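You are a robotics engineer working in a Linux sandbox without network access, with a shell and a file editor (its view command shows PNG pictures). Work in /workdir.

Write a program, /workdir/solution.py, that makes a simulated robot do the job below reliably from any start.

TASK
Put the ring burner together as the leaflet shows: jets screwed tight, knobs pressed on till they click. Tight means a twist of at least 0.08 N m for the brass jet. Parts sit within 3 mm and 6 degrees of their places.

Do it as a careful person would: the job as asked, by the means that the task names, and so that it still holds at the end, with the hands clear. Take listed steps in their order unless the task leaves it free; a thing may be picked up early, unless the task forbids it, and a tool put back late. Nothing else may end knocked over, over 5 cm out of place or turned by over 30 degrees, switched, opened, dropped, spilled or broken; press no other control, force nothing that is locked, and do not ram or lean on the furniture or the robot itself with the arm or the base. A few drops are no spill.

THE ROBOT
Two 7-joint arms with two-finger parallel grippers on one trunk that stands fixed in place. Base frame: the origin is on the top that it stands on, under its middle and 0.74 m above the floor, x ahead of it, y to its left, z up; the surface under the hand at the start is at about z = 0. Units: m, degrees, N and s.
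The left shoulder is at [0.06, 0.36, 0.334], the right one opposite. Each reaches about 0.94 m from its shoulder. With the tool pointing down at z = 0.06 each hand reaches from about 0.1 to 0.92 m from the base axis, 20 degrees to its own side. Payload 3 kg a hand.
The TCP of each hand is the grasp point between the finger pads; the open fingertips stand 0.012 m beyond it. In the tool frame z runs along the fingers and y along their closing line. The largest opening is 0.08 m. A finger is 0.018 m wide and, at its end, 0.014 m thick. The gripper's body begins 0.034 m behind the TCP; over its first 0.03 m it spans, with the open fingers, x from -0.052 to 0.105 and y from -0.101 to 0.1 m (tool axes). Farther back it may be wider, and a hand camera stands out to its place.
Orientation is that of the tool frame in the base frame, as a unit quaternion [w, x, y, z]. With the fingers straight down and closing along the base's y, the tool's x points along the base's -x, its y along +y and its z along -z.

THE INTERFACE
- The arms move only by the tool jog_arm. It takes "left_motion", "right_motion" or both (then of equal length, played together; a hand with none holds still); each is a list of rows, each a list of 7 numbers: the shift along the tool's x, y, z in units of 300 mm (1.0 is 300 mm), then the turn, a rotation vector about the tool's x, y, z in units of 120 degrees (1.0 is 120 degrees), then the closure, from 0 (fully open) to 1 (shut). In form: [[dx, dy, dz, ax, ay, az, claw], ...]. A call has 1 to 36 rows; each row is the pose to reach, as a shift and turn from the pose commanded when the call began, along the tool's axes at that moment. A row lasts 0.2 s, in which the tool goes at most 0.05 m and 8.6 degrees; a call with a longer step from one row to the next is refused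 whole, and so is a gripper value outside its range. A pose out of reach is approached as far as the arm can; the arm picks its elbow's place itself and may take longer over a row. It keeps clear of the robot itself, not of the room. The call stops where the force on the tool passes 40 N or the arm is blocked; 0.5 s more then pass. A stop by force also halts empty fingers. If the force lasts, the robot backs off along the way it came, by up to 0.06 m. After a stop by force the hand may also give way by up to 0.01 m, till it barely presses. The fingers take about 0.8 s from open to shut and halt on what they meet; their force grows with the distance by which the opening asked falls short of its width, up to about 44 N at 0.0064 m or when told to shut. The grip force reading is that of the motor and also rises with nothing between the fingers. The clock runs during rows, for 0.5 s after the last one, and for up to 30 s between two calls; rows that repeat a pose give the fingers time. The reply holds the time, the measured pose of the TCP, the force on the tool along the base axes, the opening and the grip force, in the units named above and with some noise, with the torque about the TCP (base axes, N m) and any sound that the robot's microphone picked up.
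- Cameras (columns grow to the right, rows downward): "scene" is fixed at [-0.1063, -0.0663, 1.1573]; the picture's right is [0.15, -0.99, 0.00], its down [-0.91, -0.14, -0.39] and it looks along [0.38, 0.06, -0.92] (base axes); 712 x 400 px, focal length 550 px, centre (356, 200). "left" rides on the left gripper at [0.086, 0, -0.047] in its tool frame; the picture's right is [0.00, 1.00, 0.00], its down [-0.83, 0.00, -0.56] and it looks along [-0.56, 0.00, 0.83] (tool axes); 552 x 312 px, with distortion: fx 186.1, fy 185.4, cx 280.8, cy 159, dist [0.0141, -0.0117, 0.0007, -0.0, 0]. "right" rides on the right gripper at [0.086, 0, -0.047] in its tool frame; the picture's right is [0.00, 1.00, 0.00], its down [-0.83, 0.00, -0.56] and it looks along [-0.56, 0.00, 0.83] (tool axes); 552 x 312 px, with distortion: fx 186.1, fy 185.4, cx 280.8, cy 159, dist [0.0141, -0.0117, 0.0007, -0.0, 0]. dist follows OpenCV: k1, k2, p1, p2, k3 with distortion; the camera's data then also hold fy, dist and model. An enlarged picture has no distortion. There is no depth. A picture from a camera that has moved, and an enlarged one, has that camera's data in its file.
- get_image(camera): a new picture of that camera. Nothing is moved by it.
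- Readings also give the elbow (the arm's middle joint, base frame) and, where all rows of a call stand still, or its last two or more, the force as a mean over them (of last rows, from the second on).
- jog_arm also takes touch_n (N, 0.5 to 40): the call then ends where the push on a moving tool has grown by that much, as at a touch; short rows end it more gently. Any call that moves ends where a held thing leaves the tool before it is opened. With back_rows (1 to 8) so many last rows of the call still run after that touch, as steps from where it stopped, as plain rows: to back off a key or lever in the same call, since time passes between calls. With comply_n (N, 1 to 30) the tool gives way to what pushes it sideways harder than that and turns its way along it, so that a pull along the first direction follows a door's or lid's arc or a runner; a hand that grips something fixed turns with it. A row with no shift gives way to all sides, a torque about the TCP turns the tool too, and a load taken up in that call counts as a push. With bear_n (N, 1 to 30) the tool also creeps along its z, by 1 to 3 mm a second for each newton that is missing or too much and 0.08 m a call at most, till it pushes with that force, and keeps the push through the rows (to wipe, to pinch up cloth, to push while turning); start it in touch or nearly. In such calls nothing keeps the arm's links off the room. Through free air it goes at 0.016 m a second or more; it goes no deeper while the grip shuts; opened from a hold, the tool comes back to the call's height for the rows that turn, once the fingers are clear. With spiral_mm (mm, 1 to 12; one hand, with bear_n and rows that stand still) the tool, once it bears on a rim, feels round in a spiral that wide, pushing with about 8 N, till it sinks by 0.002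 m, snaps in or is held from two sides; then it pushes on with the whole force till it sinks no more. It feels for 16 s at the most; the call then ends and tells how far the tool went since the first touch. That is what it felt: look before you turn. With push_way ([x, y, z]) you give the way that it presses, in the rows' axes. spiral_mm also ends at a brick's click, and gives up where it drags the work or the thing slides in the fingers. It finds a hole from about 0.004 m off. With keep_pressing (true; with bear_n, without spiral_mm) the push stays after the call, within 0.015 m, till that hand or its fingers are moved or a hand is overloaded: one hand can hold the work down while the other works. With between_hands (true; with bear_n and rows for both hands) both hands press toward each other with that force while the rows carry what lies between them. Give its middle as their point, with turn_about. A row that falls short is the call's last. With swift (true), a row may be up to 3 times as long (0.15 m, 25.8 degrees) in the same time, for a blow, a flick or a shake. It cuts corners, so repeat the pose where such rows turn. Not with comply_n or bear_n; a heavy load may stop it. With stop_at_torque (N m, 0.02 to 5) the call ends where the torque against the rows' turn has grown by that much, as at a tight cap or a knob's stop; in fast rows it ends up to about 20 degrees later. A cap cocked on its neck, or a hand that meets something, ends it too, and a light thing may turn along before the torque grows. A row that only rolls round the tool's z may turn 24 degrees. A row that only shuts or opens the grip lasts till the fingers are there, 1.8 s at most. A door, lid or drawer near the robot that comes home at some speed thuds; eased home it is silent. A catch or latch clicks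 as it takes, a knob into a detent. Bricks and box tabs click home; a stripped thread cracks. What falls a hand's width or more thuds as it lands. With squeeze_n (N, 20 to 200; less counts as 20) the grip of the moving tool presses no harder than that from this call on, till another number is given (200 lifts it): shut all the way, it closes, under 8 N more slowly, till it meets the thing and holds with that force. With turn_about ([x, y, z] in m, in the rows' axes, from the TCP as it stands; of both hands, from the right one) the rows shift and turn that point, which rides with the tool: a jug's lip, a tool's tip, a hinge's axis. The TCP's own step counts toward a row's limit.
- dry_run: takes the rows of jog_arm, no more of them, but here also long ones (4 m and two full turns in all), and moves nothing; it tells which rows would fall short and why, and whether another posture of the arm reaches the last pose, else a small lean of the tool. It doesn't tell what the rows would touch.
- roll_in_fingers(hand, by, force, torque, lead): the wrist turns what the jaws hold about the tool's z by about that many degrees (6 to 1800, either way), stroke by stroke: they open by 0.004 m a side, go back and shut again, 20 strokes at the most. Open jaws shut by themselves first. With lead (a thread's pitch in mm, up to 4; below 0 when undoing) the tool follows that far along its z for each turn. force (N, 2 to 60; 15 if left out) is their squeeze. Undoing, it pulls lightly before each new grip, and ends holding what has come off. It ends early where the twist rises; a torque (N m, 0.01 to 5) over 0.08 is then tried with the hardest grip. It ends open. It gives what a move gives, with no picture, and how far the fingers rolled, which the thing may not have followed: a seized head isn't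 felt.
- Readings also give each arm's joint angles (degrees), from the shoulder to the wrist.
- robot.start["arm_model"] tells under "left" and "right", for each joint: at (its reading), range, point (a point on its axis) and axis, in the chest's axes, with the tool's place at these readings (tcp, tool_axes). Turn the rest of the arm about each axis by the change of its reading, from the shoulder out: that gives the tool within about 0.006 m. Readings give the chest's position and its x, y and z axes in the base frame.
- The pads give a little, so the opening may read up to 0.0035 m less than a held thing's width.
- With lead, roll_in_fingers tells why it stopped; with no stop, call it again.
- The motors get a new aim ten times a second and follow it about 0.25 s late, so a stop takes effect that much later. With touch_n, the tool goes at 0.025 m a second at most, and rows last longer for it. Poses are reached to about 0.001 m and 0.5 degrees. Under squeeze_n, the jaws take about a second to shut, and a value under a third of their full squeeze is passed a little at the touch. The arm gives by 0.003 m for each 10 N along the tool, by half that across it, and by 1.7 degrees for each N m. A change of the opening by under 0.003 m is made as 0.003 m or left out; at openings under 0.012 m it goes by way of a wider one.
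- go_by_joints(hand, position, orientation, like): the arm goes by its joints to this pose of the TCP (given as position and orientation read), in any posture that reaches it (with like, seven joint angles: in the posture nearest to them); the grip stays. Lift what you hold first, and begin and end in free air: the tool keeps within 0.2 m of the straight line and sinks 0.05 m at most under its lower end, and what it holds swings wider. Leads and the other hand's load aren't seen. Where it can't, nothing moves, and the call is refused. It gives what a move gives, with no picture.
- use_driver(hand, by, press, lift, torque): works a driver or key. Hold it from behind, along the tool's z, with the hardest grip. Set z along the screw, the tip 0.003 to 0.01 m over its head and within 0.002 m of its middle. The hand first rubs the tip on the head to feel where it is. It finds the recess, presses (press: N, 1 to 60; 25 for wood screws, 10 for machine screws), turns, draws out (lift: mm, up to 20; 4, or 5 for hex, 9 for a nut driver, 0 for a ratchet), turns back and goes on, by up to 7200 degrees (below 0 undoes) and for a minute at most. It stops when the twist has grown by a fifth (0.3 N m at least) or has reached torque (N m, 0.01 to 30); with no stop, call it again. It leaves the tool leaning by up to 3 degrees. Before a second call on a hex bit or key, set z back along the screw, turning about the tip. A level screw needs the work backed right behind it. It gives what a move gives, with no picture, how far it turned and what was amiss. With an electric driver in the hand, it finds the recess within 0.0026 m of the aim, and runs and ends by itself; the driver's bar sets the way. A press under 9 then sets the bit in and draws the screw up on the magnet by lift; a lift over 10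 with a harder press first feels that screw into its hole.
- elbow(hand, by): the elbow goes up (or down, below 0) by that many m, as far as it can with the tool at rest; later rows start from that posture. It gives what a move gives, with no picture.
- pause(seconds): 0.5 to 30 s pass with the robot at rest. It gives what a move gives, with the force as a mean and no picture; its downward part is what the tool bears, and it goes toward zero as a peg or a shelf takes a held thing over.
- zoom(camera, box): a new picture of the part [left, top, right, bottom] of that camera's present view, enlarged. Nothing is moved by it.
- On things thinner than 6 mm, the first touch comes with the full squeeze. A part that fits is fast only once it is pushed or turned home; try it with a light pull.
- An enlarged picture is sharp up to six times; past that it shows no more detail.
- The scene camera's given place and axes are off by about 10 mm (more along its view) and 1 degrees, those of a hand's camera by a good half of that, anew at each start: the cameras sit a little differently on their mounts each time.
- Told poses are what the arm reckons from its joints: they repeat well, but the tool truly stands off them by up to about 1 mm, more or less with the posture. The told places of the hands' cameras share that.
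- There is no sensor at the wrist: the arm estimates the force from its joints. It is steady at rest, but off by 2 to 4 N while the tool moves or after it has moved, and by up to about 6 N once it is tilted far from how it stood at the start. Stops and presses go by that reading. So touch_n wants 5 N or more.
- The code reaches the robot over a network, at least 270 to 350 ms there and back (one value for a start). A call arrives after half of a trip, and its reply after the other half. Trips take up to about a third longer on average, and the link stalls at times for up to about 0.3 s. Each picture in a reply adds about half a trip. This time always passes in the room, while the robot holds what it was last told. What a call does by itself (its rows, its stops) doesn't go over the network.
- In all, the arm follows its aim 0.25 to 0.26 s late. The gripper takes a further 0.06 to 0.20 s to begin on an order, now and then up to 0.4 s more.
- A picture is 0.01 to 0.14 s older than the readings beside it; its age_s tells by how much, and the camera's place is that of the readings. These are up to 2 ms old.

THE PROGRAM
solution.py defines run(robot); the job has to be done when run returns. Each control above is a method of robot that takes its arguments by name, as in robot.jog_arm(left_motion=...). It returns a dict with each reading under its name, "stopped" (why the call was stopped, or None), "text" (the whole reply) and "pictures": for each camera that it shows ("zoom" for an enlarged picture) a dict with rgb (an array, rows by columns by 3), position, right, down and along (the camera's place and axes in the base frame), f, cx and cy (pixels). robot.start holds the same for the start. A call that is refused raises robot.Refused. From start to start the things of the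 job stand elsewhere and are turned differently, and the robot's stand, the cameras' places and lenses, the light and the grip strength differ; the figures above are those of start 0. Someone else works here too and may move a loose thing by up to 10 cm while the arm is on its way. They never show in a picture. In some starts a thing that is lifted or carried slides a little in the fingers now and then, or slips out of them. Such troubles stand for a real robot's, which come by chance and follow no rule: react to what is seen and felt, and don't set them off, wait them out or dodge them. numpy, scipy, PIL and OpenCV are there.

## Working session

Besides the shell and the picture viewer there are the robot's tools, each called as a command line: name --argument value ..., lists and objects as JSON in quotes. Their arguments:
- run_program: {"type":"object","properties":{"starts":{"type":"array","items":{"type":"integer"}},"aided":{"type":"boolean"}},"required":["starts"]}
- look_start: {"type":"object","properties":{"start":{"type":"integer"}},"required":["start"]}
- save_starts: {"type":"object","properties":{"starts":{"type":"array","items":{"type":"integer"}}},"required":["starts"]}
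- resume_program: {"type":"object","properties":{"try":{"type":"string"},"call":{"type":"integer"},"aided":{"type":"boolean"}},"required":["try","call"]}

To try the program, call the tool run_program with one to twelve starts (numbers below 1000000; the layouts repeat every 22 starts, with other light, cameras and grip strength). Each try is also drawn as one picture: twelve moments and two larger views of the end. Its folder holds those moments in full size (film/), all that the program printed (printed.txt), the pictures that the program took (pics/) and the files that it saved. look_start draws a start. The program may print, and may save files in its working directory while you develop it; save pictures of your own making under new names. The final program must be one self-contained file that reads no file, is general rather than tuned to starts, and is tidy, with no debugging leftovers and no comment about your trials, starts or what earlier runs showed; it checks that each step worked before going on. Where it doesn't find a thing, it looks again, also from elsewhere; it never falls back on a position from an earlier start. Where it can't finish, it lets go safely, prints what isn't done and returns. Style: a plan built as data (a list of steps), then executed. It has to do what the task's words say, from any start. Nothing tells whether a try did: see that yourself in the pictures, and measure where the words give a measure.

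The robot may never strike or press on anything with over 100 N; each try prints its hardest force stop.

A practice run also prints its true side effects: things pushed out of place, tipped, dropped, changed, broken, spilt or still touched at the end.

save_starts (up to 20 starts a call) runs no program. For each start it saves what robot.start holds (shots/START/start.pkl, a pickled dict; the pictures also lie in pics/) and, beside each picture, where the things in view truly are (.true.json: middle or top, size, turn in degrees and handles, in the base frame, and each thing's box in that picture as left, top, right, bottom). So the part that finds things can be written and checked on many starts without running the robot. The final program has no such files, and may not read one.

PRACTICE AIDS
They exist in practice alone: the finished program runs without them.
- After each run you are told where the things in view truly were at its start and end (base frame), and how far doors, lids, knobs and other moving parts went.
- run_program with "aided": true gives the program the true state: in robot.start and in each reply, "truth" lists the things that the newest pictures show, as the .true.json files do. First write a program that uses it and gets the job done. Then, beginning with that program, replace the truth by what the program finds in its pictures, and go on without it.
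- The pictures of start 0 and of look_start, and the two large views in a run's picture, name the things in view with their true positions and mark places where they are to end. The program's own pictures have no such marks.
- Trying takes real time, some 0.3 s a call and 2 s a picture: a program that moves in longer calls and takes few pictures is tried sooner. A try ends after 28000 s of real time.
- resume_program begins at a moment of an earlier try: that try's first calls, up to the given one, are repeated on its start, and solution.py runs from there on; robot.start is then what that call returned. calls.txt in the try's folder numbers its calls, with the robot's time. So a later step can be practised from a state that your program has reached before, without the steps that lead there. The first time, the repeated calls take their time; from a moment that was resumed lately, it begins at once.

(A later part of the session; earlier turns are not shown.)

```bash
cd /workdir; ls -R runs/004_start0; cat runs/004_start0/calls.txt; head -c 5000 runs/004_start0/printed.txt
```

```text
runs/004_start0:
calls.txt
film
film.png
pics
printed.txt
solution.py

runs/004_start0/film:
00_0s.png
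01_0s.png
02_0s.png
03_4s.png
04_4s.png
05_4s.png
06_4s.png
07_4s.png
08_4s.png
09_9s.png
10_9s.png
11_9s.png

runs/004_start0/pics:
000_left.json
000_left.png
000_right.json
000_right.png
000_scene.json
000_scene.png
003_scene.json
003_scene.png
004_zoom.json
004_zoom.png
005_zoom.json
005_zoom.png
006_zoom.json
006_zoom.png
007_zoom.json
007_zoom.png
008_zoom.json
008_zoom.png
009_zoom.json
009_zoom.png
010_zoom.json
010_zoom.png
011_zoom.json
011_zoom.png
012_zoom.json
012_zoom.png
013_zoom.json
013_zoom.png
1 2.2 s go_by_joints
2 4.0 s go_by_joints
3 4.3 s get_image
4 4.8 s zoom
5 5.3 s zoom
6 5.7 s zoom
7 6.2 s zoom
8 6.7 s zoom
9 7.1 s zoom
10 7.6 s zoom
11 8.1 s zoom
12 8.5 s zoom
13 9.0 s zoom
dict_keys(['stopped', 'text', 'time', 'left_position', 'left_orientation', 'left_contact_force', 'left_ft_torque', 'left_finger_gap', 'left_gripper_force', 'left_joint angles', 'left_elbow', 'right_position', 'right_orientation', 'right_contact_force', 'right_ft_torque', 'right_finger_gap', 'right_gripper_force', 'right_joint angles', 'right_elbow', 'chest position', 'chest axes', 'truth', 'pictures', 'arm_model'])
{'name': 'burner frame', 'centre': [0.362, -0.035, 0.041], 'size': [0.256, 0.293, 0.062], 'yaw': -90.0, 'tilt': 0, 'foot_top_z': [0.01, 0.072]}
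{'name': 'mixing tube', 'centre': [0.205, 0.257, 0.027], 'size': [0.044, 0.042, 0.063], 'yaw': -107.0, 'tilt': 90, 'foot_top_z': [0.0, 0.055]}
{'name': 'copper air collar', 'centre': [0.201, 0.4, 0.016], 'size': [0.044, 0.044, 0.018], 'yaw': 0.0, 'tilt': 22, 'foot_top_z': [-0.003, 0.036]}
{'name': 'mixing tube', 'centre': [0.143, 0.118, 0.032], 'size': [0.044, 0.042, 0.063], 'yaw': 144.0, 'tilt': 0, 'foot_top_z': [0.0, 0.063]}
{'name': 'copper air collar', 'centre': [0.266, 0.278, 0.019], 'size': [0.044, 0.044, 0.018], 'yaw': -71.0, 'tilt': 0, 'foot_top_z': [0.01, 0.028]}
{'name': 'mixing tube', 'centre': [0.142, -0.047, 0.032], 'size': [0.044, 0.042, 0.063], 'yaw': -132.0, 'tilt': 0, 'foot_top_z': [0.0, 0.063]}
{'name': 'copper air collar', 'centre': [0.293, 0.411, 0.017], 'size': [0.044, 0.044, 0.018], 'yaw': 157.0, 'tilt': 25, 'foot_top_z': [-0.003, 0.038]}
{'name': 'burner ring', 'centre': [0.504, 0.364, 0.019], 'size': [0.18, 0.18, 0.018], 'yaw': -53.0, 'tilt': 0, 'foot_top_z': [0.01, 0.028]}
{'name': 'centre burner cup', 'centre': [0.205, 0.2, 0.019], 'size': [0.056, 0.055, 0.018], 'yaw': 161.0, 'tilt': 0, 'foot_top_z': [0.01, 0.028]}
{'name': 'brass flame ring', 'centre': [0.521, -0.396, 0.018], 'size': [0.18, 0.18, 0.016], 'yaw': -88.0, 'tilt': 0, 'foot_top_z': [0.01, 0.026]}
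{'name': 'brass flame cap', 'centre': [0.396, 0.175, 0.019], 'size': [0.056, 0.056, 0.018], 'yaw': 54.0, 'tilt': 0, 'foot_top_z': [0.01, 0.028]}
{'name': 'pan support', 'centre': [0.27, -0.3, 0.056], 'size': [0.063, 0.01, 0.092], 'yaw': 0.0, 'tilt': 0, 'foot_top_z': [0.01, 0.102]}
{'name': 'pan support', 'centre': [0.27, -0.348, 0.056], 'size': [0.063, 0.01, 0.092], 'yaw': 0.0, 'tilt': 0, 'foot_top_z': [0.01, 0.102]}
{'name': 'pan support', 'centre': [0.27, -0.396, 0.056], 'size': [0.063, 0.01, 0.092], 'yaw': 0.0, 'tilt': 0, 'foot_top_z': [0.01, 0.102]}
{'name': 'pan support', 'centre': [0.27, -0.444, 0.056], 'size': [0.063, 0.01, 0.092], 'yaw': 0.0, 'tilt': 0, 'foot_top_z': [0.01, 0.102]}
{'name': 'brass jet', 'centre': [0.39, -0.22, 0.022], 'size': [0.017, 0.017, 0.024], 'yaw': -90.0, 'tilt': 0, 'foot_top_z': [0.01, 0.034]}
time: 2.2
left_position: [0.3499, 0.4507, 0.3498]
left_orientation: [-0.001, -0.003, 1.0, -0.001]
left_contact_force: [-0.2, 0.6, -0.8]
left_ft_torque: [0.09, -0.1, 0.05]
left_finger_gap: 0.08
left_gripper_force: 0.1
left_joint angles: [-19.7, -46.6, 2.1, 156.7, 1.6, 70.0, -18.6]
left_elbow: [-0.1021, 0.299, 0.6109]
right_position: [0.535, -0.2627, 0.3064]
right_orientation: [0.0, 0.0, 1.0, 0.0]
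right_contact_force: [-0.8, -0.6, 0.8]
right_ft_torque: [0.06, 0.09, -0.12]
right_finger_gap: 0.08
right_gripper_force: 0.1
right_joint angles: [5.2, -9.1, 6.2, 132.9, 1.2, 56.1, 10.7]
right_elbow: [0.0901, -0.3481, 0.6588]
chest position: [0.0002, 0.0001, 0.3342]
chest axes: [[1.0, 0.0001, 0.0], [-0.0001, 1.0, 0.0], [0.0, 0.0, 1.0]]
time: 4.0
left_position: [0.3506, 0.4501, 0.3497]
left_orientation: [-0.001, -0.002, 1.0, 0.0]
left_contact_force: [0.8, 1.7, 0.4]
left_ft_torque: [-0.06, 0.0, -0.01]
left_finger_gap: 0.08
left_gripper_force: 0.0
left_joint angles: [-19.7, -46.5, 2.1, 156.6, 1.6, 70.0, -18.6]
left_elbow: [-0.101, 0.2991, 0.611]
right_position: [0.3494, -0.5502, 0.3498]
right_orientation: [0.002, 0.002, 1.0, 0.002]
right_contact_force: [-1.1, 1.1, 2.3]
right_ft_torque: [-0.18, -0.06, -0.1]
right_finger_gap: 0.08
right_gripper_force: 0.1
right_joint angles: [-13.3, -39.3, -17.9, 150.8, -11.9, 67.6, -22.5]
right_elbow: [-0.0821, -0.353, 0.6279]
chest position: [0.0001, 0.0001, 0.3342]
chest axes: [[1.0, -0.0003, 0.0], [0.0003, 1.0, 0.0], [0.0, 0.0, 1.0]]
taken
2.50 times; it has an f, cx and cy of its own
{'position': array([-0.1063, -0.0663,  1.1573]), 'right': array([ 0.1485, -0.9889,  0.    ]), 'down': array([-0.9119, -0.1369, -0.3869]), 'along': array([ 0.3826,  0.0574, -0.9221]), 'f': 1373.7, 'cx': 258.5, 'cy': 487.5, 'age_s': 0.052, 'rgb': (400, 712, 3)}
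5.00 times; it has an f, cx and cy of its own
{'position': array([-0.1063, -0.0663,  1.1573]), 'right': array([ 0.1485, -0.9889,  0.    ]), 'down': array([-0.9119, -0.1369, -0.3869]), 'along': array([ 0.3826,  0.0574, -0.9221]), 'f': 2747.5, 'cx': 398.5, 'cy': 875.0, 'age_s': 0.054, 'rgb': (400, 712, 3)}
5.00 times; it has an f, cx and cy of its own
{'position': array([-0.1063, -0.0663,  1.1573]), 'right': array([ 0.1485, -0.9889,  0.    ]), 'down': array([-0.9119, -0.1369, -0.3869]), 'along': arr
```

View /workdir/runs/004_start0/film.png

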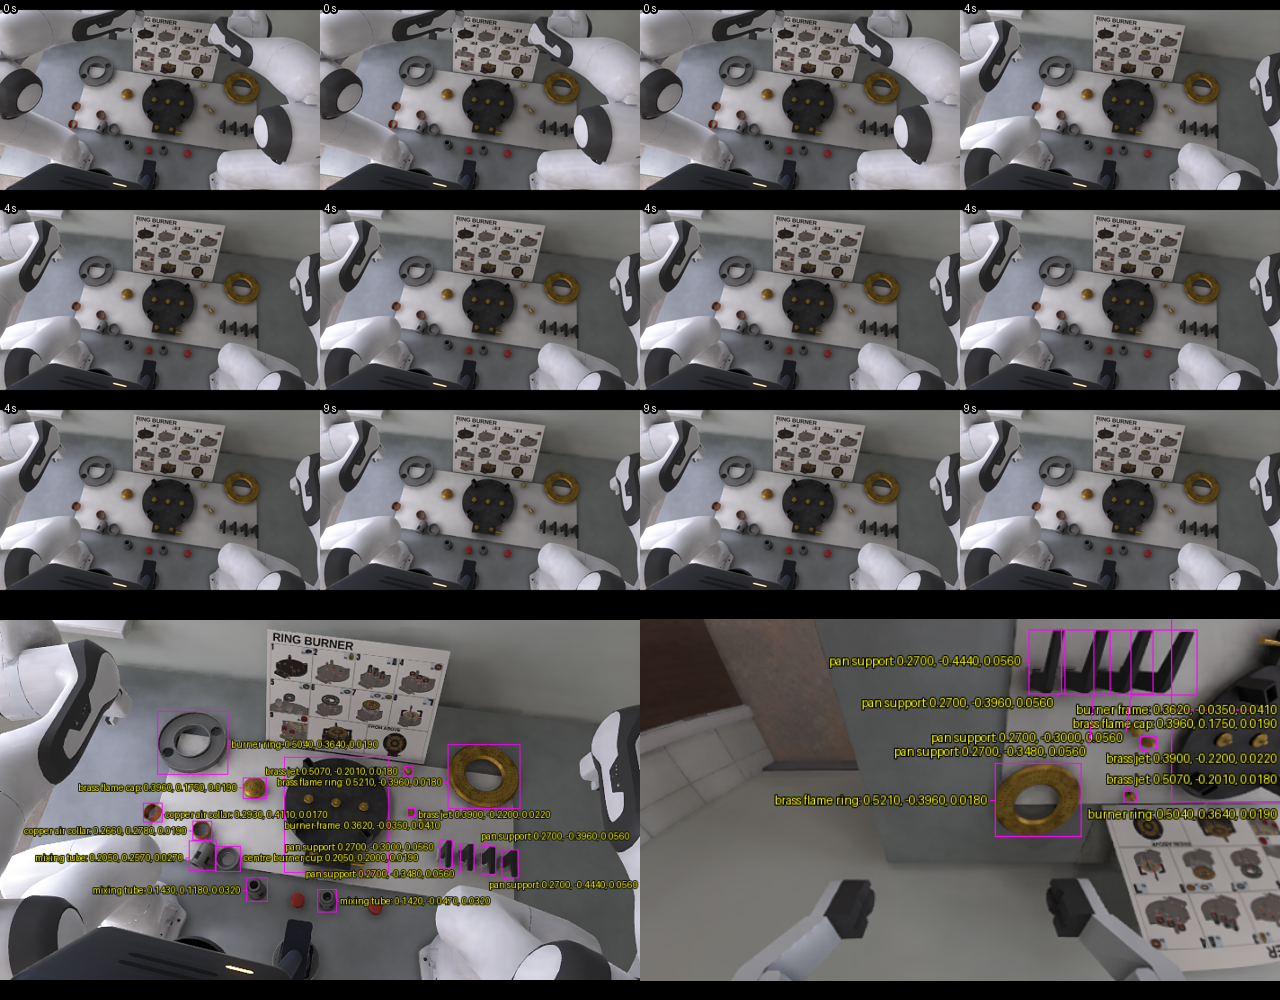

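```bash
cd /workdir; cat > tmp/m.py <<'E'
import sys,numpy as np,cv2
# montage: out cols scale files...
out,cols,sc=sys.argv[1],int(sys.argv[2]),float(sys.argv[3])
ims=[]
for f in sys.argv[4:]:
    im=cv2.imread(f); im=cv2.resize(im,None,fx=sc,fy=sc,interpolation=cv2.INTER_CUBIC if sc>1 else cv2.INTER_AREA)
    cv2.putText(im,f.split('/')[-1][:-4],(3,14),0,0.5,(0,255,255),1)
    ims.append(im)
H=max(i.shape[0] for i in ims);W=max(i.shape[1] for i in ims)
rows=(len(ims)+cols-1)//cols
M=np.zeros((rows*H,cols*W,3),np.uint8)
for k,i in enumerate(ims): M[k//cols*H:k//cols*H+i.shape[0],k%cols*W:k%cols*W+i.shape[1]]=i
cv2.imwrite(out,M)
E
P=runs/004_start0/pics; python3 tmp/m.py tmp/a.png 2 1.3 $P/005_zoom.png $P/006_zoom.png $P/007_zoom.png $P/008_zoom.png;  python3 tmp/m.py tmp/b.png 2 1 $P/004_zoom.png $P/009_zoom.png $P/01[0-3]_zoom.png
```

```text
(no output)
```

View /workdir/tmp/a.png

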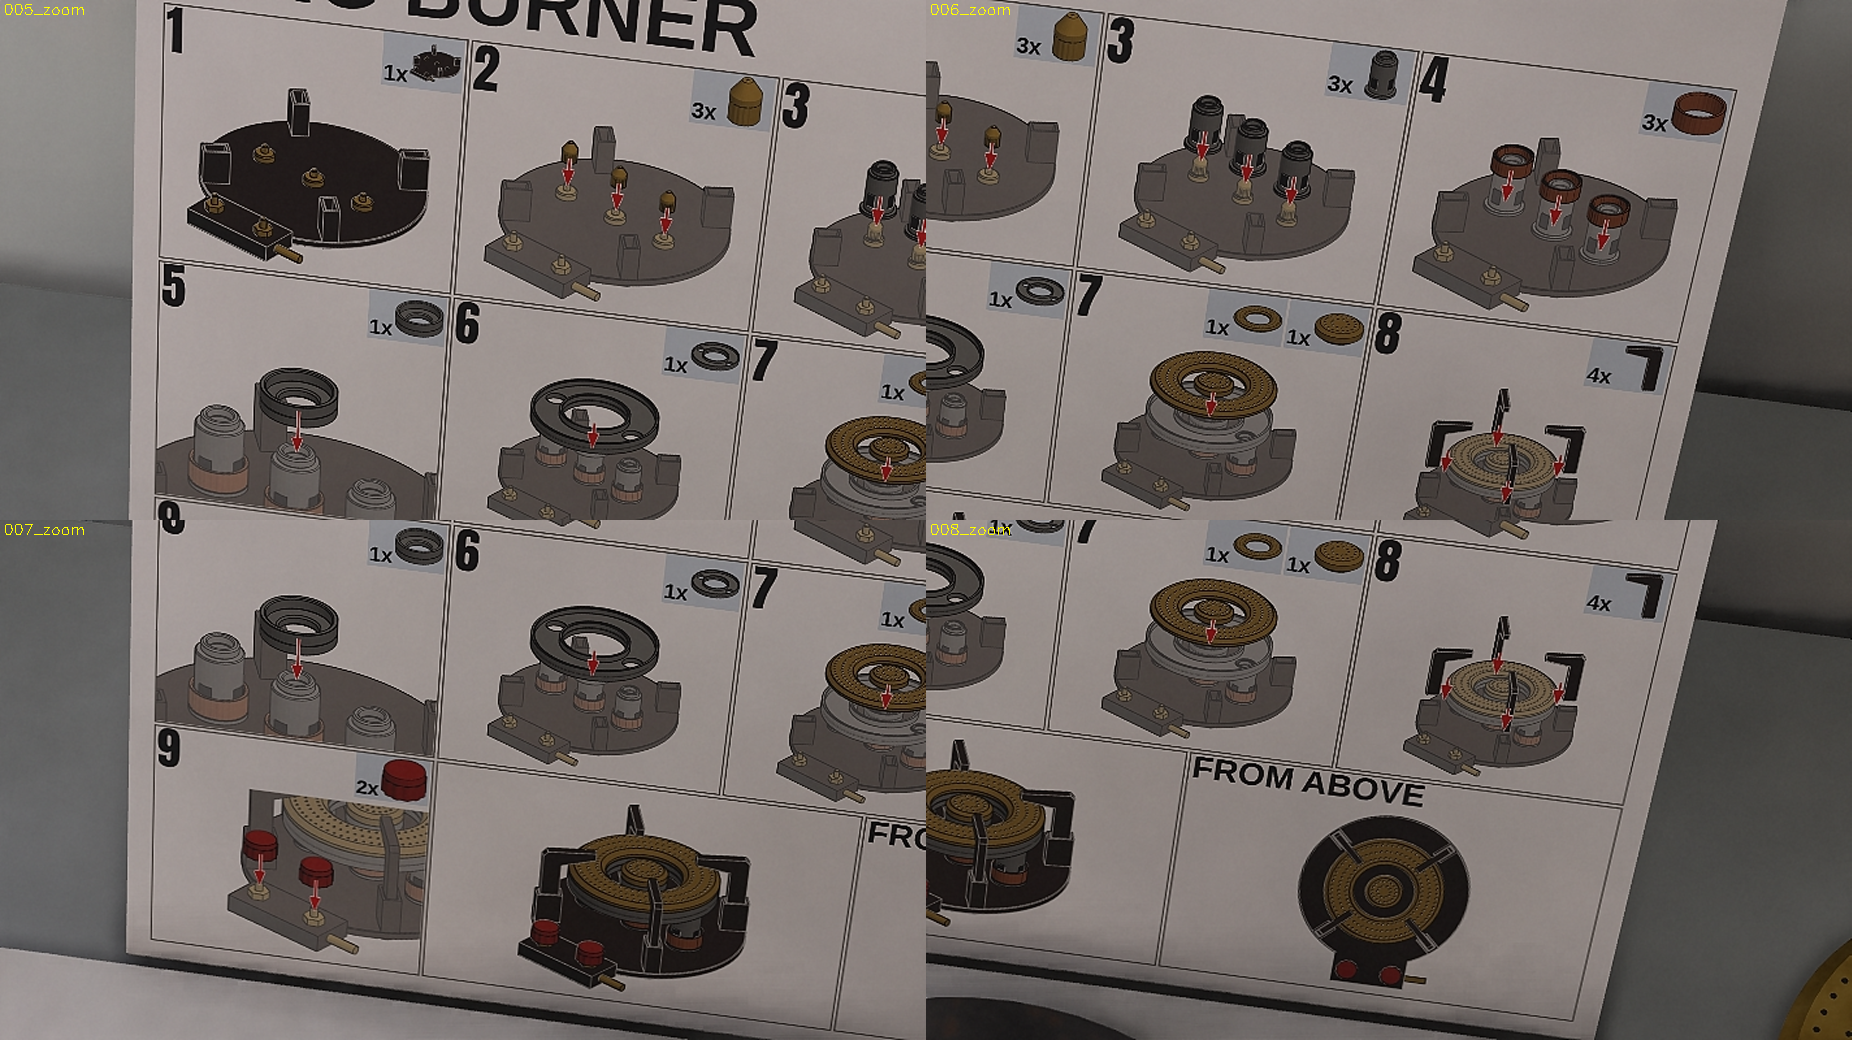

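View /workdir/tmp/b.png

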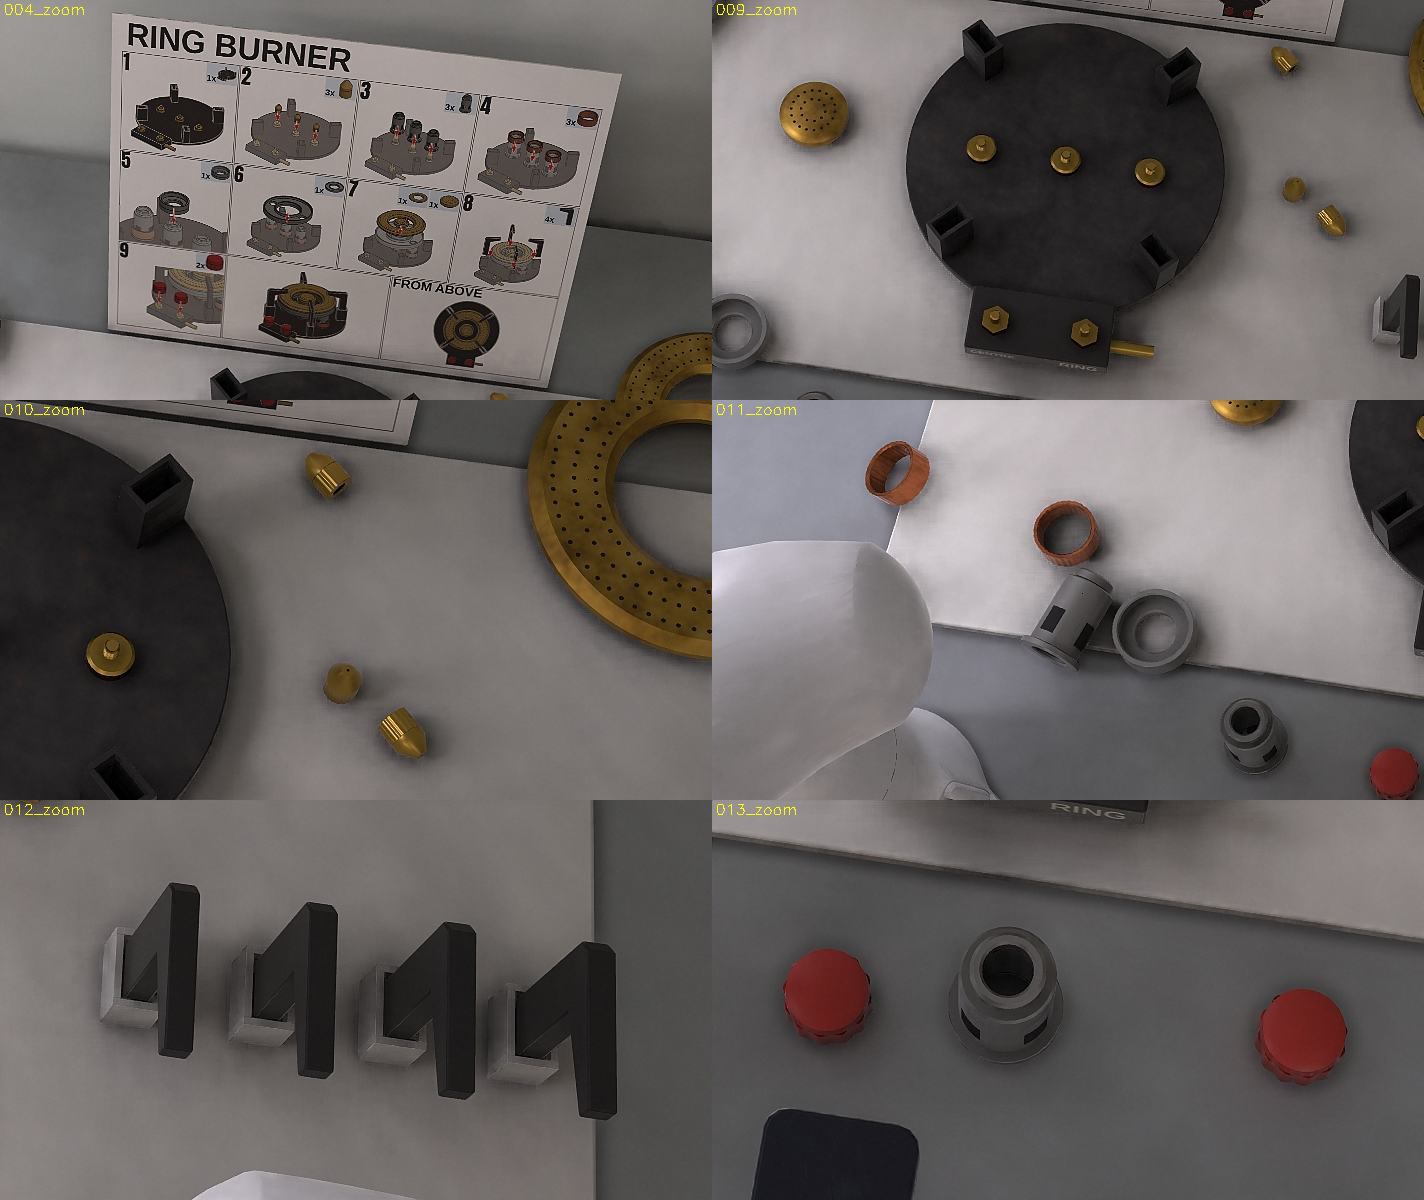

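```bash
cd /workdir; cat > tmp/tab.py <<'E'
import json,collections
for s in range(0,26):
    T={}
    for c in ('scene','left','right'):
        for t in json.load(open(f'shots/{s}/pics/000_{c}.true.json'))['things']:
            T[(t['name'],tuple(t['centre']))]=t
    print('==',s)
    by=collections.defaultdict(list)
    for t in T.values(): by[t['name']].append(t)
    for n,l in sorted(by.items()):
        if n=='pan support':
            print('  ',n,[t['centre'][:2] for t in l],{t['yaw'] for t in l});continue
        print('  ',n,' | '.join(f"{t['centre'][0]:.3f},{t['centre'][1]:.3f},{t['centre'][2]:.3f} y{t['yaw']:.0f}"+(f" T{t['tilt']}" if t['tilt'] else '') for t in l))
E
python3 tmp/tab.py
```

```text
== 0
   brass flame cap 0.396,0.175,0.019 y54
   brass flame ring 0.521,-0.396,0.018 y-88
   brass jet 0.390,-0.220,0.022 y-90
   burner frame 0.362,-0.035,0.041 y-90
   burner ring 0.504,0.364,0.019 y-53
   centre burner cup 0.205,0.200,0.019 y161
   copper air collar 0.201,0.400,0.016 y0 T22 | 0.266,0.278,0.019 y-71 | 0.293,0.411,0.017 y157 T25
   mixing tube 0.205,0.257,0.027 y-107 T90 | 0.143,0.118,0.032 y144 | 0.142,-0.047,0.032 y-132
   pan support [[0.27, -0.3], [0.27, -0.348], [0.27, -0.396], [0.27, -0.444]] {0.0}
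== 1
   brass flame cap 0.490,0.055,0.019 y-90
   brass flame ring 0.503,-0.501,0.018 y-64
   brass jet 0.371,-0.297,0.019 y-124 T90
   burner frame 0.362,-0.135,0.041 y-90
   burner ring 0.452,0.304,0.019 y-89
   centre burner cup 0.305,0.093,0.019 y-94
   copper air collar 0.259,0.250,0.019 y86 | 0.126,0.026,0.009 y-132 | 0.148,0.124,0.009 y-68
   mixing tube 0.154,0.209,0.032 y74 | 0.220,0.040,0.042 y-83 | 0.235,0.167,0.042 y172
   pan support [[0.27, -0.4], [0.27, -0.448], [0.27, -0.496], [0.27, -0.544]] {0.0}
== 2
   brass flame cap 0.490,-0.045,0.019 y-90
   brass flame ring 0.440,-0.610,0.018 y-105
   brass jet 0.390,-0.420,0.022 y-90
   burner frame 0.362,-0.235,0.041 y-90
   burner ring 0.495,0.115,0.019 y-2
   centre burner cup 0.311,-0.049,0.019 y-86
   copper air collar 0.237,0.219,0.015 y3 T17 | 0.142,0.005,0.009 y-133 | 0.177,-0.247,0.015 y-6 T18
   mixing tube 0.153,0.111,0.032 y-179 | 0.213,0.000,0.042 y-69 | 0.166,-0.077,0.032 y35
   pan support [[0.27, -0.5], [0.27, -0.548], [0.27, -0.596], [0.27, -0.644]] {0.0}
== 3
   brass flame cap 0.392,0.053,0.019 y-180
   brass flame ring 0.495,-0.545,0.017 y18 T6
   brass jet 0.327,-0.349,0.018 y68 T90
   burner frame 0.362,-0.135,0.041 y-90
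   burner ring 0.456,0.247,0.019 y4
   centre burner cup 0.295,0.055,0.019 y-90
   copper air collar 0.134,0.154,0.009 y-112 | 0.320,0.271,0.019 y98 | 0.218,0.297,0.019 y81
   mixing tube 0.301,0.154,0.042 y97 | 0.129,0.009,0.032 y120 | 0.142,0.235,0.032 y33
   pan support [[0.27, -0.4], [0.27, -0.448], [0.27, -0.496], [0.27, -0.544]] {0.0}
== 4
   brass flame cap 0.480,-0.039,0.019 y20
   brass flame ring 0.488,-0.592,0.018 y-156
   brass jet 0.363,-0.385,0.019 y-23 T90
   burner frame 0.361,-0.235,0.041 y-90
   burner ring 0.483,0.132,0.019 y10
   centre burner cup 0.195,0.089,0.019 y-146
   copper air collar 0.287,0.069,0.019 y9 | 0.237,0.190,0.019 y93 | 0.143,-0.037,0.009 y-176
   mixing tube 0.150,0.169,0.032 y-83 | 0.228,-0.021,0.042 y178 | 0.147,-0.230,0.032 y23
   pan support [[0.269, -0.5], [0.269, -0.548], [0.269, -0.596], [0.269, -0.644]] {0.0}
== 5
   brass flame cap 0.361,0.077,0.019 y11
   brass flame ring 0.489,-0.530,0.018 y-133
   brass jet 0.504,-0.356,0.018 y165 T90
   burner frame 0.362,-0.135,0.041 y-90
   burner ring 0.435,0.262,0.019 y-95
   centre burner cup 0.168,-0.003,0.015 y173 T12
   copper air collar 0.142,0.091,0.009 y41 | 0.282,0.111,0.019 y82 | 0.139,0.229,0.009 y-85
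   mixing tube 0.210,0.246,0.042 y-176 | 0.298,0.182,0.042 y-90 | 0.138,-0.070,0.019 y-88 T94
   pan support [[0.27, -0.4], [0.27, -0.448], [0.27, -0.496], [0.27, -0.544]] {0.0}
== 6
   brass flame cap 0.490,0.155,0.019 y-90
   brass flame ring 0.476,-0.432,0.018 y-103
   brass jet 0.485,-0.255,0.018 y176 T90
   burner frame 0.362,-0.035,0.041 y-90
   burner ring 0.518,0.335,0.019 y-109
   centre burner cup 0.295,0.155,0.019 y-90
   copper air collar 0.298,0.375,0.019 y-81 | 0.125,0.146,0.009 y-88 | 0.131,-0.007,0.009 y157
   mixing tube 0.202,0.289,0.042 y-114 | 0.149,0.183,0.019 y-124 T94 | 0.284,0.268,0.042 y153
   pan support [[0.27, -0.3], [0.27, -0.348], [0.27, -0.396], [0.27, -0.444]] {0.0}
== 7
   brass flame cap 0.429,0.056,0.019 y159
   brass flame ring 0.417,-0.573,0.018 y-172
   brass jet 0.489,-0.360,0.018 y-154 T90
   burner frame 0.362,-0.135,0.041 y-90
   burner ring 0.480,0.202,0.019 y93
   centre burner cup 0.142,0.077,0.009 y106
   copper air collar 0.202,0.298,0.017 y131 T24 | 0.261,0.154,0.019 y42 | 0.129,-0.071,0.009 y-111
   mixing tube 0.298,0.260,0.042 y-90 | 0.297,0.033,0.042 y8 | 0.134,0.166,0.032 y-117
   pan support [[0.27, -0.4], [0.27, -0.448], [0.27, -0.496], [0.27, -0.544]] {0.0}
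== 8
   brass flame cap 0.490,0.055,0.019 y-90
   brass flame ring 0.429,-0.587,0.017 y-8 T6
   brass jet 0.442,-0.298,0.018 y138 T90
   burner frame 0.362,-0.135,0.041 y-90
   burner ring 0.523,0.213,0.019 y-3
   centre burner cup 0.250,0.086,0.019 y-39
   copper air collar 0.316,0.176,0.019 y-55 | 0.171,-0.067,0.014 y-7 T15 | 0.152,0.047,0.009 y23
   mixing tube 0.325,0.250,0.042 y-123 | 0.243,0.195,0.042 y-131 | 0.160,0.135,0.032 y106
   pan support [[0.27, -0.4], [0.27, -0.448], [0.27, -0.496], [0.27, -0.544]] {0.0}
== 9
   brass flame cap 0.413,0.160,0.019 y-165
   brass flame ring 0.499,-0.379,0.018 y96
   brass jet 0.394,-0.204,0.018 y-119 T90
   burner frame 0.362,-0.035,0.041 y-90
   burner ring 0.478,0.342,0.019 y12
   centre burner cup 0.154,0.057,0.009 y-105
   copper air collar 0.187,0.395,0.015 y130 T19 | 0.277,0.268,0.019 y-91 | 0.148,-0.038,0.009 y137
   mixing tube 0.263,0.374,0.042 y-55 | 0.138,0.188,0.019 y97 T94 | 0.261,0.189,0.042 y93
   pan support [[0.27, -0.3], [0.27, -0.348], [0.27, -0.396], [0.27, -0.444]] {0.0}
== 10
   brass flame cap 0.433,-0.058,0.019 y-170
   brass flame ring 0.504,-0.610,0.018 y35
   brass jet 0.478,-0.459,0.019 y-63 T90
   burner frame 0.362,-0.235,0.041 y-90
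   burner ring 0.496,0.135,0.019 y113
   centre burner cup 0.295,-0.045,0.019 y-90
   copper air collar 0.300,0.184,0.019 y157 | 0.200,-0.065,0.019 y-110 | 0.145,0.098,0.009 y16
   mixing tube 0.198,0.027,0.042 y-171 | 0.255,0.098,0.042 y81 | 0.134,-0.074,0.032 y78
   pan support [[0.27, -0.5], [0.27, -0.548], [0.27, -0.596], [0.27, -0.644]] {0.0}
== 11
   brass flame cap 0.490,-0.045,0.019 y-90
   brass flame ring 0.470,-0.616,0.018 y-40
   brass jet 0.390,-0.420,0.022 y-90
   burner frame 0.362,-0.235,0.041 y-90
   burner ring 0.481,0.181,0.019 y73
   centre burner cup 0.236,-0.062,0.019 y6
   copper air collar 0.144,0.144,0.009 y-165 | 0.161,-0.092,0.009 y-16 | 0.130,0.056,0.009 y90
   mixing tube 0.296,0.108,0.042 y-174 | 0.213,0.149,0.042 y-140 | 0.229,0.044,0.042 y-138
   pan support [[0.27, -0.5], [0.27, -0.548], [0.27, -0.596], [0.27, -0.644]] {0.0}
== 12
   brass flame cap 0.470,0.085,0.019 y-123
   brass flame ring 0.498,-0.520,0.018 y113
   brass jet 0.467,-0.353,0.019 y4 T90 | 0.430,-0.292,0.019 y132 T90 | 0.476,-0.293,0.019 y67 T90
   burner frame 0.362,-0.135,0.041 y-90
   burner ring 0.502,0.263,0.019 y35
   centre burner cup 0.227,0.085,0.019 y111
   copper air collar 0.125,0.217,0.009 y-87 | 0.291,0.183,0.019 y2 | 0.135,-0.137,0.009 y173
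   mixing tube 0.320,0.054,0.042 y-72
   pan support [[0.27, -0.4], [0.27, -0.448], [0.27, -0.496], [0.27, -0.544]] {0.0}
== 13
   brass flame cap 0.428,0.051,0.019 y105
   brass flame ring 0.516,-0.489,0.018 y-135
   brass jet 0.415,-0.303,0.018 y-92 T90
   burner frame 0.362,-0.135,0.041 y-90
   burner ring 0.529,0.225,0.019 y-156
   centre burner cup 0.149,0.150,0.009 y-24
   copper air collar 0.220,0.302,0.019 y166 | 0.224,0.182,0.019 y-90 | 0.154,-0.017,0.009 y-95
   mixing tube 0.146,0.258,0.032 y-110 | 0.299,0.259,0.042 y69 | 0.318,0.157,0.042 y-14
   pan support [[0.27, -0.4], [0.27, -0.448], [0.27, -0.496], [0.27, -0.544]] {0.0}
== 14
   brass flame cap 0.441,-0.047,0.019 y-168
   brass flame ring 0.421,-0.687,0.017 y-95 T6
   brass jet 0.351,-0.407,0.018 y-96 T90
   burner frame 0.362,-0.235,0.041 y-90
   burner ring 0.433,0.100,0.019 y-90
   centre burner cup 0.295,-0.045,0.019 y-90
   copper air collar 0.128,-0.140,0.009 y-21 | 0.145,0.171,0.009 y-160 | 0.217,0.212,0.017 y167 T24
   mixing tube 0.154,0.078,0.032 y85 | 0.231,0.059,0.042 y23 | 0.161,-0.026,0.032 y166
   pan support [[0.27, -0.5], [0.27, -0.548], [0.27, -0.596], [0.27, -0.644]] {0.0}
== 15
   brass flame cap 0.371,-0.029,0.019 y166
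   brass flame ring 0.507,-0.583,0.018 y-107
   brass jet 0.357,-0.385,0.019 y-50 T90 | 0.430,-0.419,0.019 y104 T90
   burner frame 0.362,-0.235,0.041 y-90
   burner ring 0.451,0.146,0.019 y-174
   centre burner cup 0.150,0.197,0.009 y31
   copper air collar 0.138,0.064,0.009 y-118 | 0.231,-0.039,0.019 y-39
   mixing tube 0.126,-0.043,0.032 y170 | 0.229,0.225,0.037 y94 T18 | 0.217,0.071,0.042 y150
   pan support [[0.27, -0.5], [0.27, -0.548], [0.27, -0.596], [0.27, -0.644]] {0.0}
== 16
   brass flame cap 0.475,0.064,0.019 y-7
   brass flame ring 0.509,-0.494,0.018 y-52
   brass jet 0.405,-0.330,0.019 y-141 T90
   burner frame 0.362,-0.135,0.041 y-90
   burner ring 0.433,0.200,0.019 y-90
   centre burner cup 0.147,-0.188,0.009 y-133
   copper air collar 0.240,0.219,0.019 y160 | 0.128,0.112,0.009 y174 | 0.140,0.005,0.009 y-41
   mixing tube 0.301,0.129,0.042 y71 | 0.166,0.287,0.032 y-75 | 0.130,0.199,0.032 y-133
   pan support [[0.27, -0.4], [0.27, -0.448], [0.27, -0.496], [0.27, -0.544]] {0.0}
== 17
   brass flame cap 0.490,0.155,0.019 y-90
   brass flame ring 0.493,-0.387,0.018 y110
   brass jet 0.467,-0.183,0.018 y86 T90
   burner frame 0.362,-0.035,0.041 y-90
   burner ring 0.475,0.358,0.019 y166
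   centre burner cup 0.134,-0.065,0.009 y127
   copper air collar 0.212,0.418,0.015 y104 T18 | 0.130,0.237,0.009 y-5 | 0.224,0.204,0.019 y-90
   mixing tube 0.298,0.360,0.042 y-90 | 0.265,0.283,0.042 y-59 | 0.298,0.204,0.042 y-90
   pan support [[0.27, -0.3], [0.27, -0.348], [0.27, -0.396], [0.27, -0.444]] {0.0}
== 18
   brass flame cap 0.438,-0.054,0.019 y1
   brass flame ring 0.491,-0.618,0.018 y-130
   brass jet 0.486,-0.424,0.018 y36 T90
   burner frame 0.362,-0.235,0.041 y-90
   burner ring 0.472,0.177,0.019 y152
   centre burner cup 0.158,-0.173,0.009 y-80
   copper air collar 0.193,0.158,0.019 y-122 | 0.133,0.059,0.009 y-68 | 0.168,-0.268,0.009 y-80
   mixing tube 0.305,-0.022,0.042 y106 | 0.299,0.047,0.042 y-87 | 0.168,-0.062,0.032 y-45
   pan support [[0.27, -0.5], [0.27, -0.548], [0.27, -0.596], [0.27, -0.644]] {0.0}
== 19
   brass flame cap 0.490,0.255,0.019 y-90
   brass flame ring 0.496,-0.320,0.018 y-120
   brass jet 0.450,-0.113,0.019 y-141 T90
   burner frame 0.361,0.065,0.041 y-90
   burner ring 0.475,0.491,0.019 y-56
   centre burner cup 0.295,0.255,0.019 y-90
   copper air collar 0.283,0.495,0.019 y-10 | 0.158,0.145,0.009 y-75 | 0.193,0.342,0.019 y136
   mixing tube 0.163,0.515,0.032 y-79 | 0.149,0.266,0.032 y5 | 0.145,0.440,0.032 y-107
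   pan support [[0.269, -0.2], [0.269, -0.248], [0.269, -0.296], [0.269, -0.344]] {0.0}
== 20
   brass flame cap 0.429,0.142,0.019 y-24
   brass flame ring 0.486,-0.415,0.018 y-5
   brass jet 0.515,-0.185,0.018 y-1 T90
   burner frame 0.362,-0.035,0.041 y-90
   burner ring 0.462,0.349,0.019 y-170
   centre burner cup 0.134,0.110,0.009 y0
   copper air collar 0.171,0.415,0.014 y-83 T14 | 0.198,0.281,0.019 y147 | 0.295,0.133,0.019 y-96
   mixing tube 0.287,0.374,0.042 y-104 | 0.298,0.282,0.042 y-90 | 0.216,0.144,0.042 y72
   pan support [[0.27, -0.3], [0.27, -0.348], [0.27, -0.396], [0.27, -0.444]] {0.0}
== 21
   brass flame cap 0.376,0.107,0.019 y-16
   brass flame ring 0.436,-0.446,0.018 y-20
   brass jet 0.492,-0.259,0.018 y-142 T90
   burner frame 0.361,-0.085,0.041 y-90
   burner ring 0.433,0.250,0.019 y-90
   centre burner cup 0.295,0.105,0.019 y-90
   copper air collar 0.207,0.340,0.019 y139 | 0.180,0.245,0.016 y-9 T20 | 0.199,0.161,0.019 y68
   mixing tube 0.130,0.179,0.032 y-19 | 0.298,0.232,0.042 y-90 | 0.163,0.054,0.032 y-11
   pan support [[0.269, -0.35], [0.269, -0.398], [0.269, -0.446], [0.269, -0.494]] {0.0}
== 22
   brass flame cap 0.396,0.175,0.019 y54
   brass flame ring 0.521,-0.396,0.018 y-88
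   brass jet 0.390,-0.220,0.022 y-90
   burner frame 0.362,-0.035,0.041 y-90
   burner ring 0.504,0.364,0.019 y-54
   centre burner cup 0.205,0.200,0.019 y161
   copper air collar 0.201,0.400,0.016 y0 T22 | 0.266,0.278,0.019 y-71 | 0.293,0.411,0.017 y157 T25
   mixing tube 0.205,0.256,0.027 y-107 T90 | 0.143,0.118,0.032 y143 | 0.142,-0.047,0.032 y-132
   pan support [[0.269, -0.3], [0.269, -0.348], [0.269, -0.396], [0.269, -0.444]] {0.0}
== 23
   brass flame cap 0.490,0.055,0.019 y-90
   brass flame ring 0.503,-0.501,0.018 y-64
   brass jet 0.371,-0.297,0.019 y-124 T90
   burner frame 0.362,-0.135,0.041 y-90
   burner ring 0.452,0.304,0.019 y-89
   centre burner cup 0.305,0.093,0.019 y-94
   copper air collar 0.259,0.250,0.019 y86 | 0.126,0.026,0.009 y-132 | 0.148,0.124,0.009 y-68
   mixing tube 0.154,0.209,0.032 y74 | 0.220,0.040,0.042 y-83 | 0.235,0.167,0.042 y172
   pan support [[0.27, -0.4], [0.27, -0.448], [0.27, -0.496], [0.27, -0.544]] {0.0}
== 24
   brass flame cap 0.490,-0.045,0.019 y-90
   brass flame ring 0.440,-0.610,0.018 y-105
   brass jet 0.390,-0.420,0.022 y-90
   burner frame 0.362,-0.235,0.041 y-90
   burner ring 0.495,0.115,0.019 y-2
   centre burner cup 0.311,-0.049,0.019 y-86
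   copper air collar 0.237,0.219,0.015 y3 T17 | 0.142,0.005,0.009 y-133 | 0.177,-0.247,0.015 y-6 T18
   mixing tube 0.153,0.111,0.032 y-179 | 0.213,0.000,0.042 y-69 | 0.166,-0.077,0.032 y35
   pan support [[0.27, -0.5], [0.27, -0.548], [0.27, -0.596], [0.27, -0.644]] {0.0}
== 25
   brass flame cap 0.392,0.053,0.019 y-180
   brass flame ring 0.495,-0.546,0.017 y18 T6
   brass jet 0.327,-0.349,0.018 y68 T90
   burner frame 0.361,-0.135,0.041 y-90
   burner ring 0.456,0.247,0.019 y4
   centre burner cup 0.295,0.055,0.019 y-90
   copper air collar 0.134,0.154,0.009 y-112 | 0.320,0.271,0.019 y97 | 0.218,0.297,0.019 y81
   mixing tube 0.301,0.154,0.042 y97 | 0.129,0.009,0.032 y120 | 0.142,0.235,0.032 y33
   pan support [[0.269, -0.4], [0.269, -0.448], [0.269, -0.496], [0.269, -0.544]] {0.0}
```

```bash
cd /workdir; python3 -c "
import pickle
for s in range(0,26):
    d=pickle.load(open(f'shots/{s}/start.pkl','rb'))
    m=d['arm_model']
    print(s,m['left']['point'][0],m['right']['point'][0],m['left']['axis'][0],m['right']['axis'][0],d['left_position'],[k for k in d if 'head' in k], d['pictures']['right']['cx'],d['pictures']['right']['fy'])
"; python3 tmp/m.py tmp/a.png 2 1 shots/{18,19,20,21}/pics/000_scene.png
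```

```text
0 [0.06, 0.36, 0.0] [0.06, -0.36, 0.0] [0.0, 0.0, -1.0] [0.0, 0.0, 1.0] [0.5438, 0.195, 0.3341] [] 280.8 185.4
1 [0.06, 0.36, 0.0] [0.06, -0.36, 0.0] [0.0, 0.0, -1.0] [0.0, 0.0, 1.0] [0.6226, -0.0862, 0.2903] ['head pan, tilt'] 280.8 185.4
2 [0.06, 0.36, 0.0] [0.06, -0.36, 0.0] [0.0, 0.0, -1.0] [0.0, 0.0, 1.0] [0.4842, -0.0257, 0.289] [] 280.8 185.4
3 [0.06, 0.36, 0.0] [0.06, -0.36, 0.0] [0.0, 0.0, -1.0] [0.0, 0.0, 1.0] [0.4848, -0.0148, 0.3676] [] 280.8 185.4
4 [0.06, 0.36, 0.0] [0.06, -0.36, 0.0] [0.0, 0.0, -1.0] [0.0, 0.0, 1.0] [0.6284, -0.043, 0.2671] [] 280.8 185.4
5 [0.06, 0.36, 0.0] [0.06, -0.36, 0.0] [0.0, 0.0, -1.0] [0.0, 0.0, 1.0] [0.5474, -0.0051, 0.3162] [] 280.8 185.4
6 [0.06, 0.36, 0.0] [0.06, -0.36, 0.0] [0.0, 0.0, -1.0] [0.0, 0.0, 1.0] [0.5918, 0.0712, 0.3359] [] 280.8 185.4
7 [0.06, 0.36, 0.0] [0.06, -0.36, 0.0] [0.0, 0.0, -1.0] [0.0, 0.0, 1.0] [0.6804, 0.0352, 0.2806] [] 280.8 185.4
8 [0.06, 0.36, 0.0] [0.06, -0.36, 0.0] [0.0, 0.0, -1.0] [0.0, 0.0, 1.0] [0.5519, -0.0944, 0.2811] [] 280.8 185.4
9 [0.06, 0.36, 0.0] [0.06, -0.36, 0.0] [0.0, 0.0, -1.0] [0.0, 0.0, 1.0] [0.5585, 0.1804, 0.2815] [] 280.8 185.4
10 [0.06, 0.36, 0.0] [0.06, -0.36, 0.0] [0.0, 0.0, -1.0] [0.0, 0.0, 1.0] [0.6095, -0.0745, 0.2659] [] 280.8 185.4
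11 [0.06, 0.36, 0.0] [0.06, -0.36, 0.0] [0.0, 0.0, -1.0] [0.0, 0.0, 1.0] [0.6199, -0.0179, 0.3663] [] 280.8 185.4
12 [0.06, 0.36, 0.0] [0.06, -0.36, 0.0] [0.0, 0.0, -1.0] [0.0, 0.0, 1.0] [0.61, 0.0106, 0.3032] [] 280.8 185.4
13 [0.06, 0.36, 0.0] [0.06, -0.36, 0.0] [0.0, 0.0, -1.0] [0.0, 0.0, 1.0] [0.6172, -0.0378, 0.3636] [] 280.8 185.4
14 [0.06, 0.36, 0.0] [0.06, -0.36, 0.0] [0.0, 0.0, -1.0] [0.0, 0.0, 1.0] [0.5633, -0.0408, 0.3301] [] 280.8 185.4
15 [0.06, 0.36, 0.0] [0.06, -0.36, 0.0] [0.0, 0.0, -1.0] [0.0, 0.0, 1.0] [0.6291, -0.0689, 0.284] [] 280.8 185.4
16 [0.06, 0.36, 0.0] [0.06, -0.36, 0.0] [0.0, 0.0, -1.0] [0.0, 0.0, 1.0] [0.5413, -0.0119, 0.2821] [] 280.8 185.4
17 [0.06, 0.36, 0.0] [0.06, -0.36, 0.0] [0.0, 0.0, -1.0] [0.0, 0.0, 1.0] [0.5739, 0.0954, 0.3288] [] 280.8 185.4
18 [0.06, 0.36, 0.0] [0.06, -0.36, 0.0] [0.0, 0.0, -1.0] [0.0, 0.0, 1.0] [0.549, -0.1099, 0.3018] [] 280.8 185.4
19 [0.06, 0.36, 0.0] [0.06, -0.36, 0.0] [0.0, 0.0, -1.0] [0.0, 0.0, 1.0] [0.5588, 0.3522, 0.2873] [] 280.8 185.4
20 [0.06, 0.36, 0.0] [0.06, -0.36, 0.0] [0.0, 0.0, -1.0] [0.0, 0.0, 1.0] [0.5284, 0.187, 0.308] [] 280.8 185.4
21 [0.06, 0.36, 0.0] [0.06, -0.36, 0.0] [0.0, 0.0, -1.0] [0.0, 0.0, 1.0] [0.5495, 0.0899, 0.2724] [] 280.8 185.4
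22 [0.06, 0.36, 0.0] [0.06, -0.36, 0.0] [0.0, 0.0, -1.0] [0.0, 0.0, 1.0] [0.5998, 0.1855, 0.316] [] 280.8 185.4
23 [0.06, 0.36, 0.0] [0.06, -0.36, 0.0] [0.0, 0.0, -1.0] [0.0, 0.0, 1.0] [0.5178, -0.0105, 0.3204] [] 280.8 185.4
24 [0.06, 0.36, 0.0] [0.06, -0.36, 0.0] [0.0, 0.0, -1.0] [0.0, 0.0, 1.0] [0.5538, -0.0804, 0.3128] [] 280.8 185.4
25 [0.06, 0.36, 0.0] [0.06, -0.36, 0.0] [0.0, 0.0, -1.0] [0.0, 0.0, 1.0] [0.6102, 0.0616, 0.2811] ['head pan, tilt'] 280.8 185.4
```

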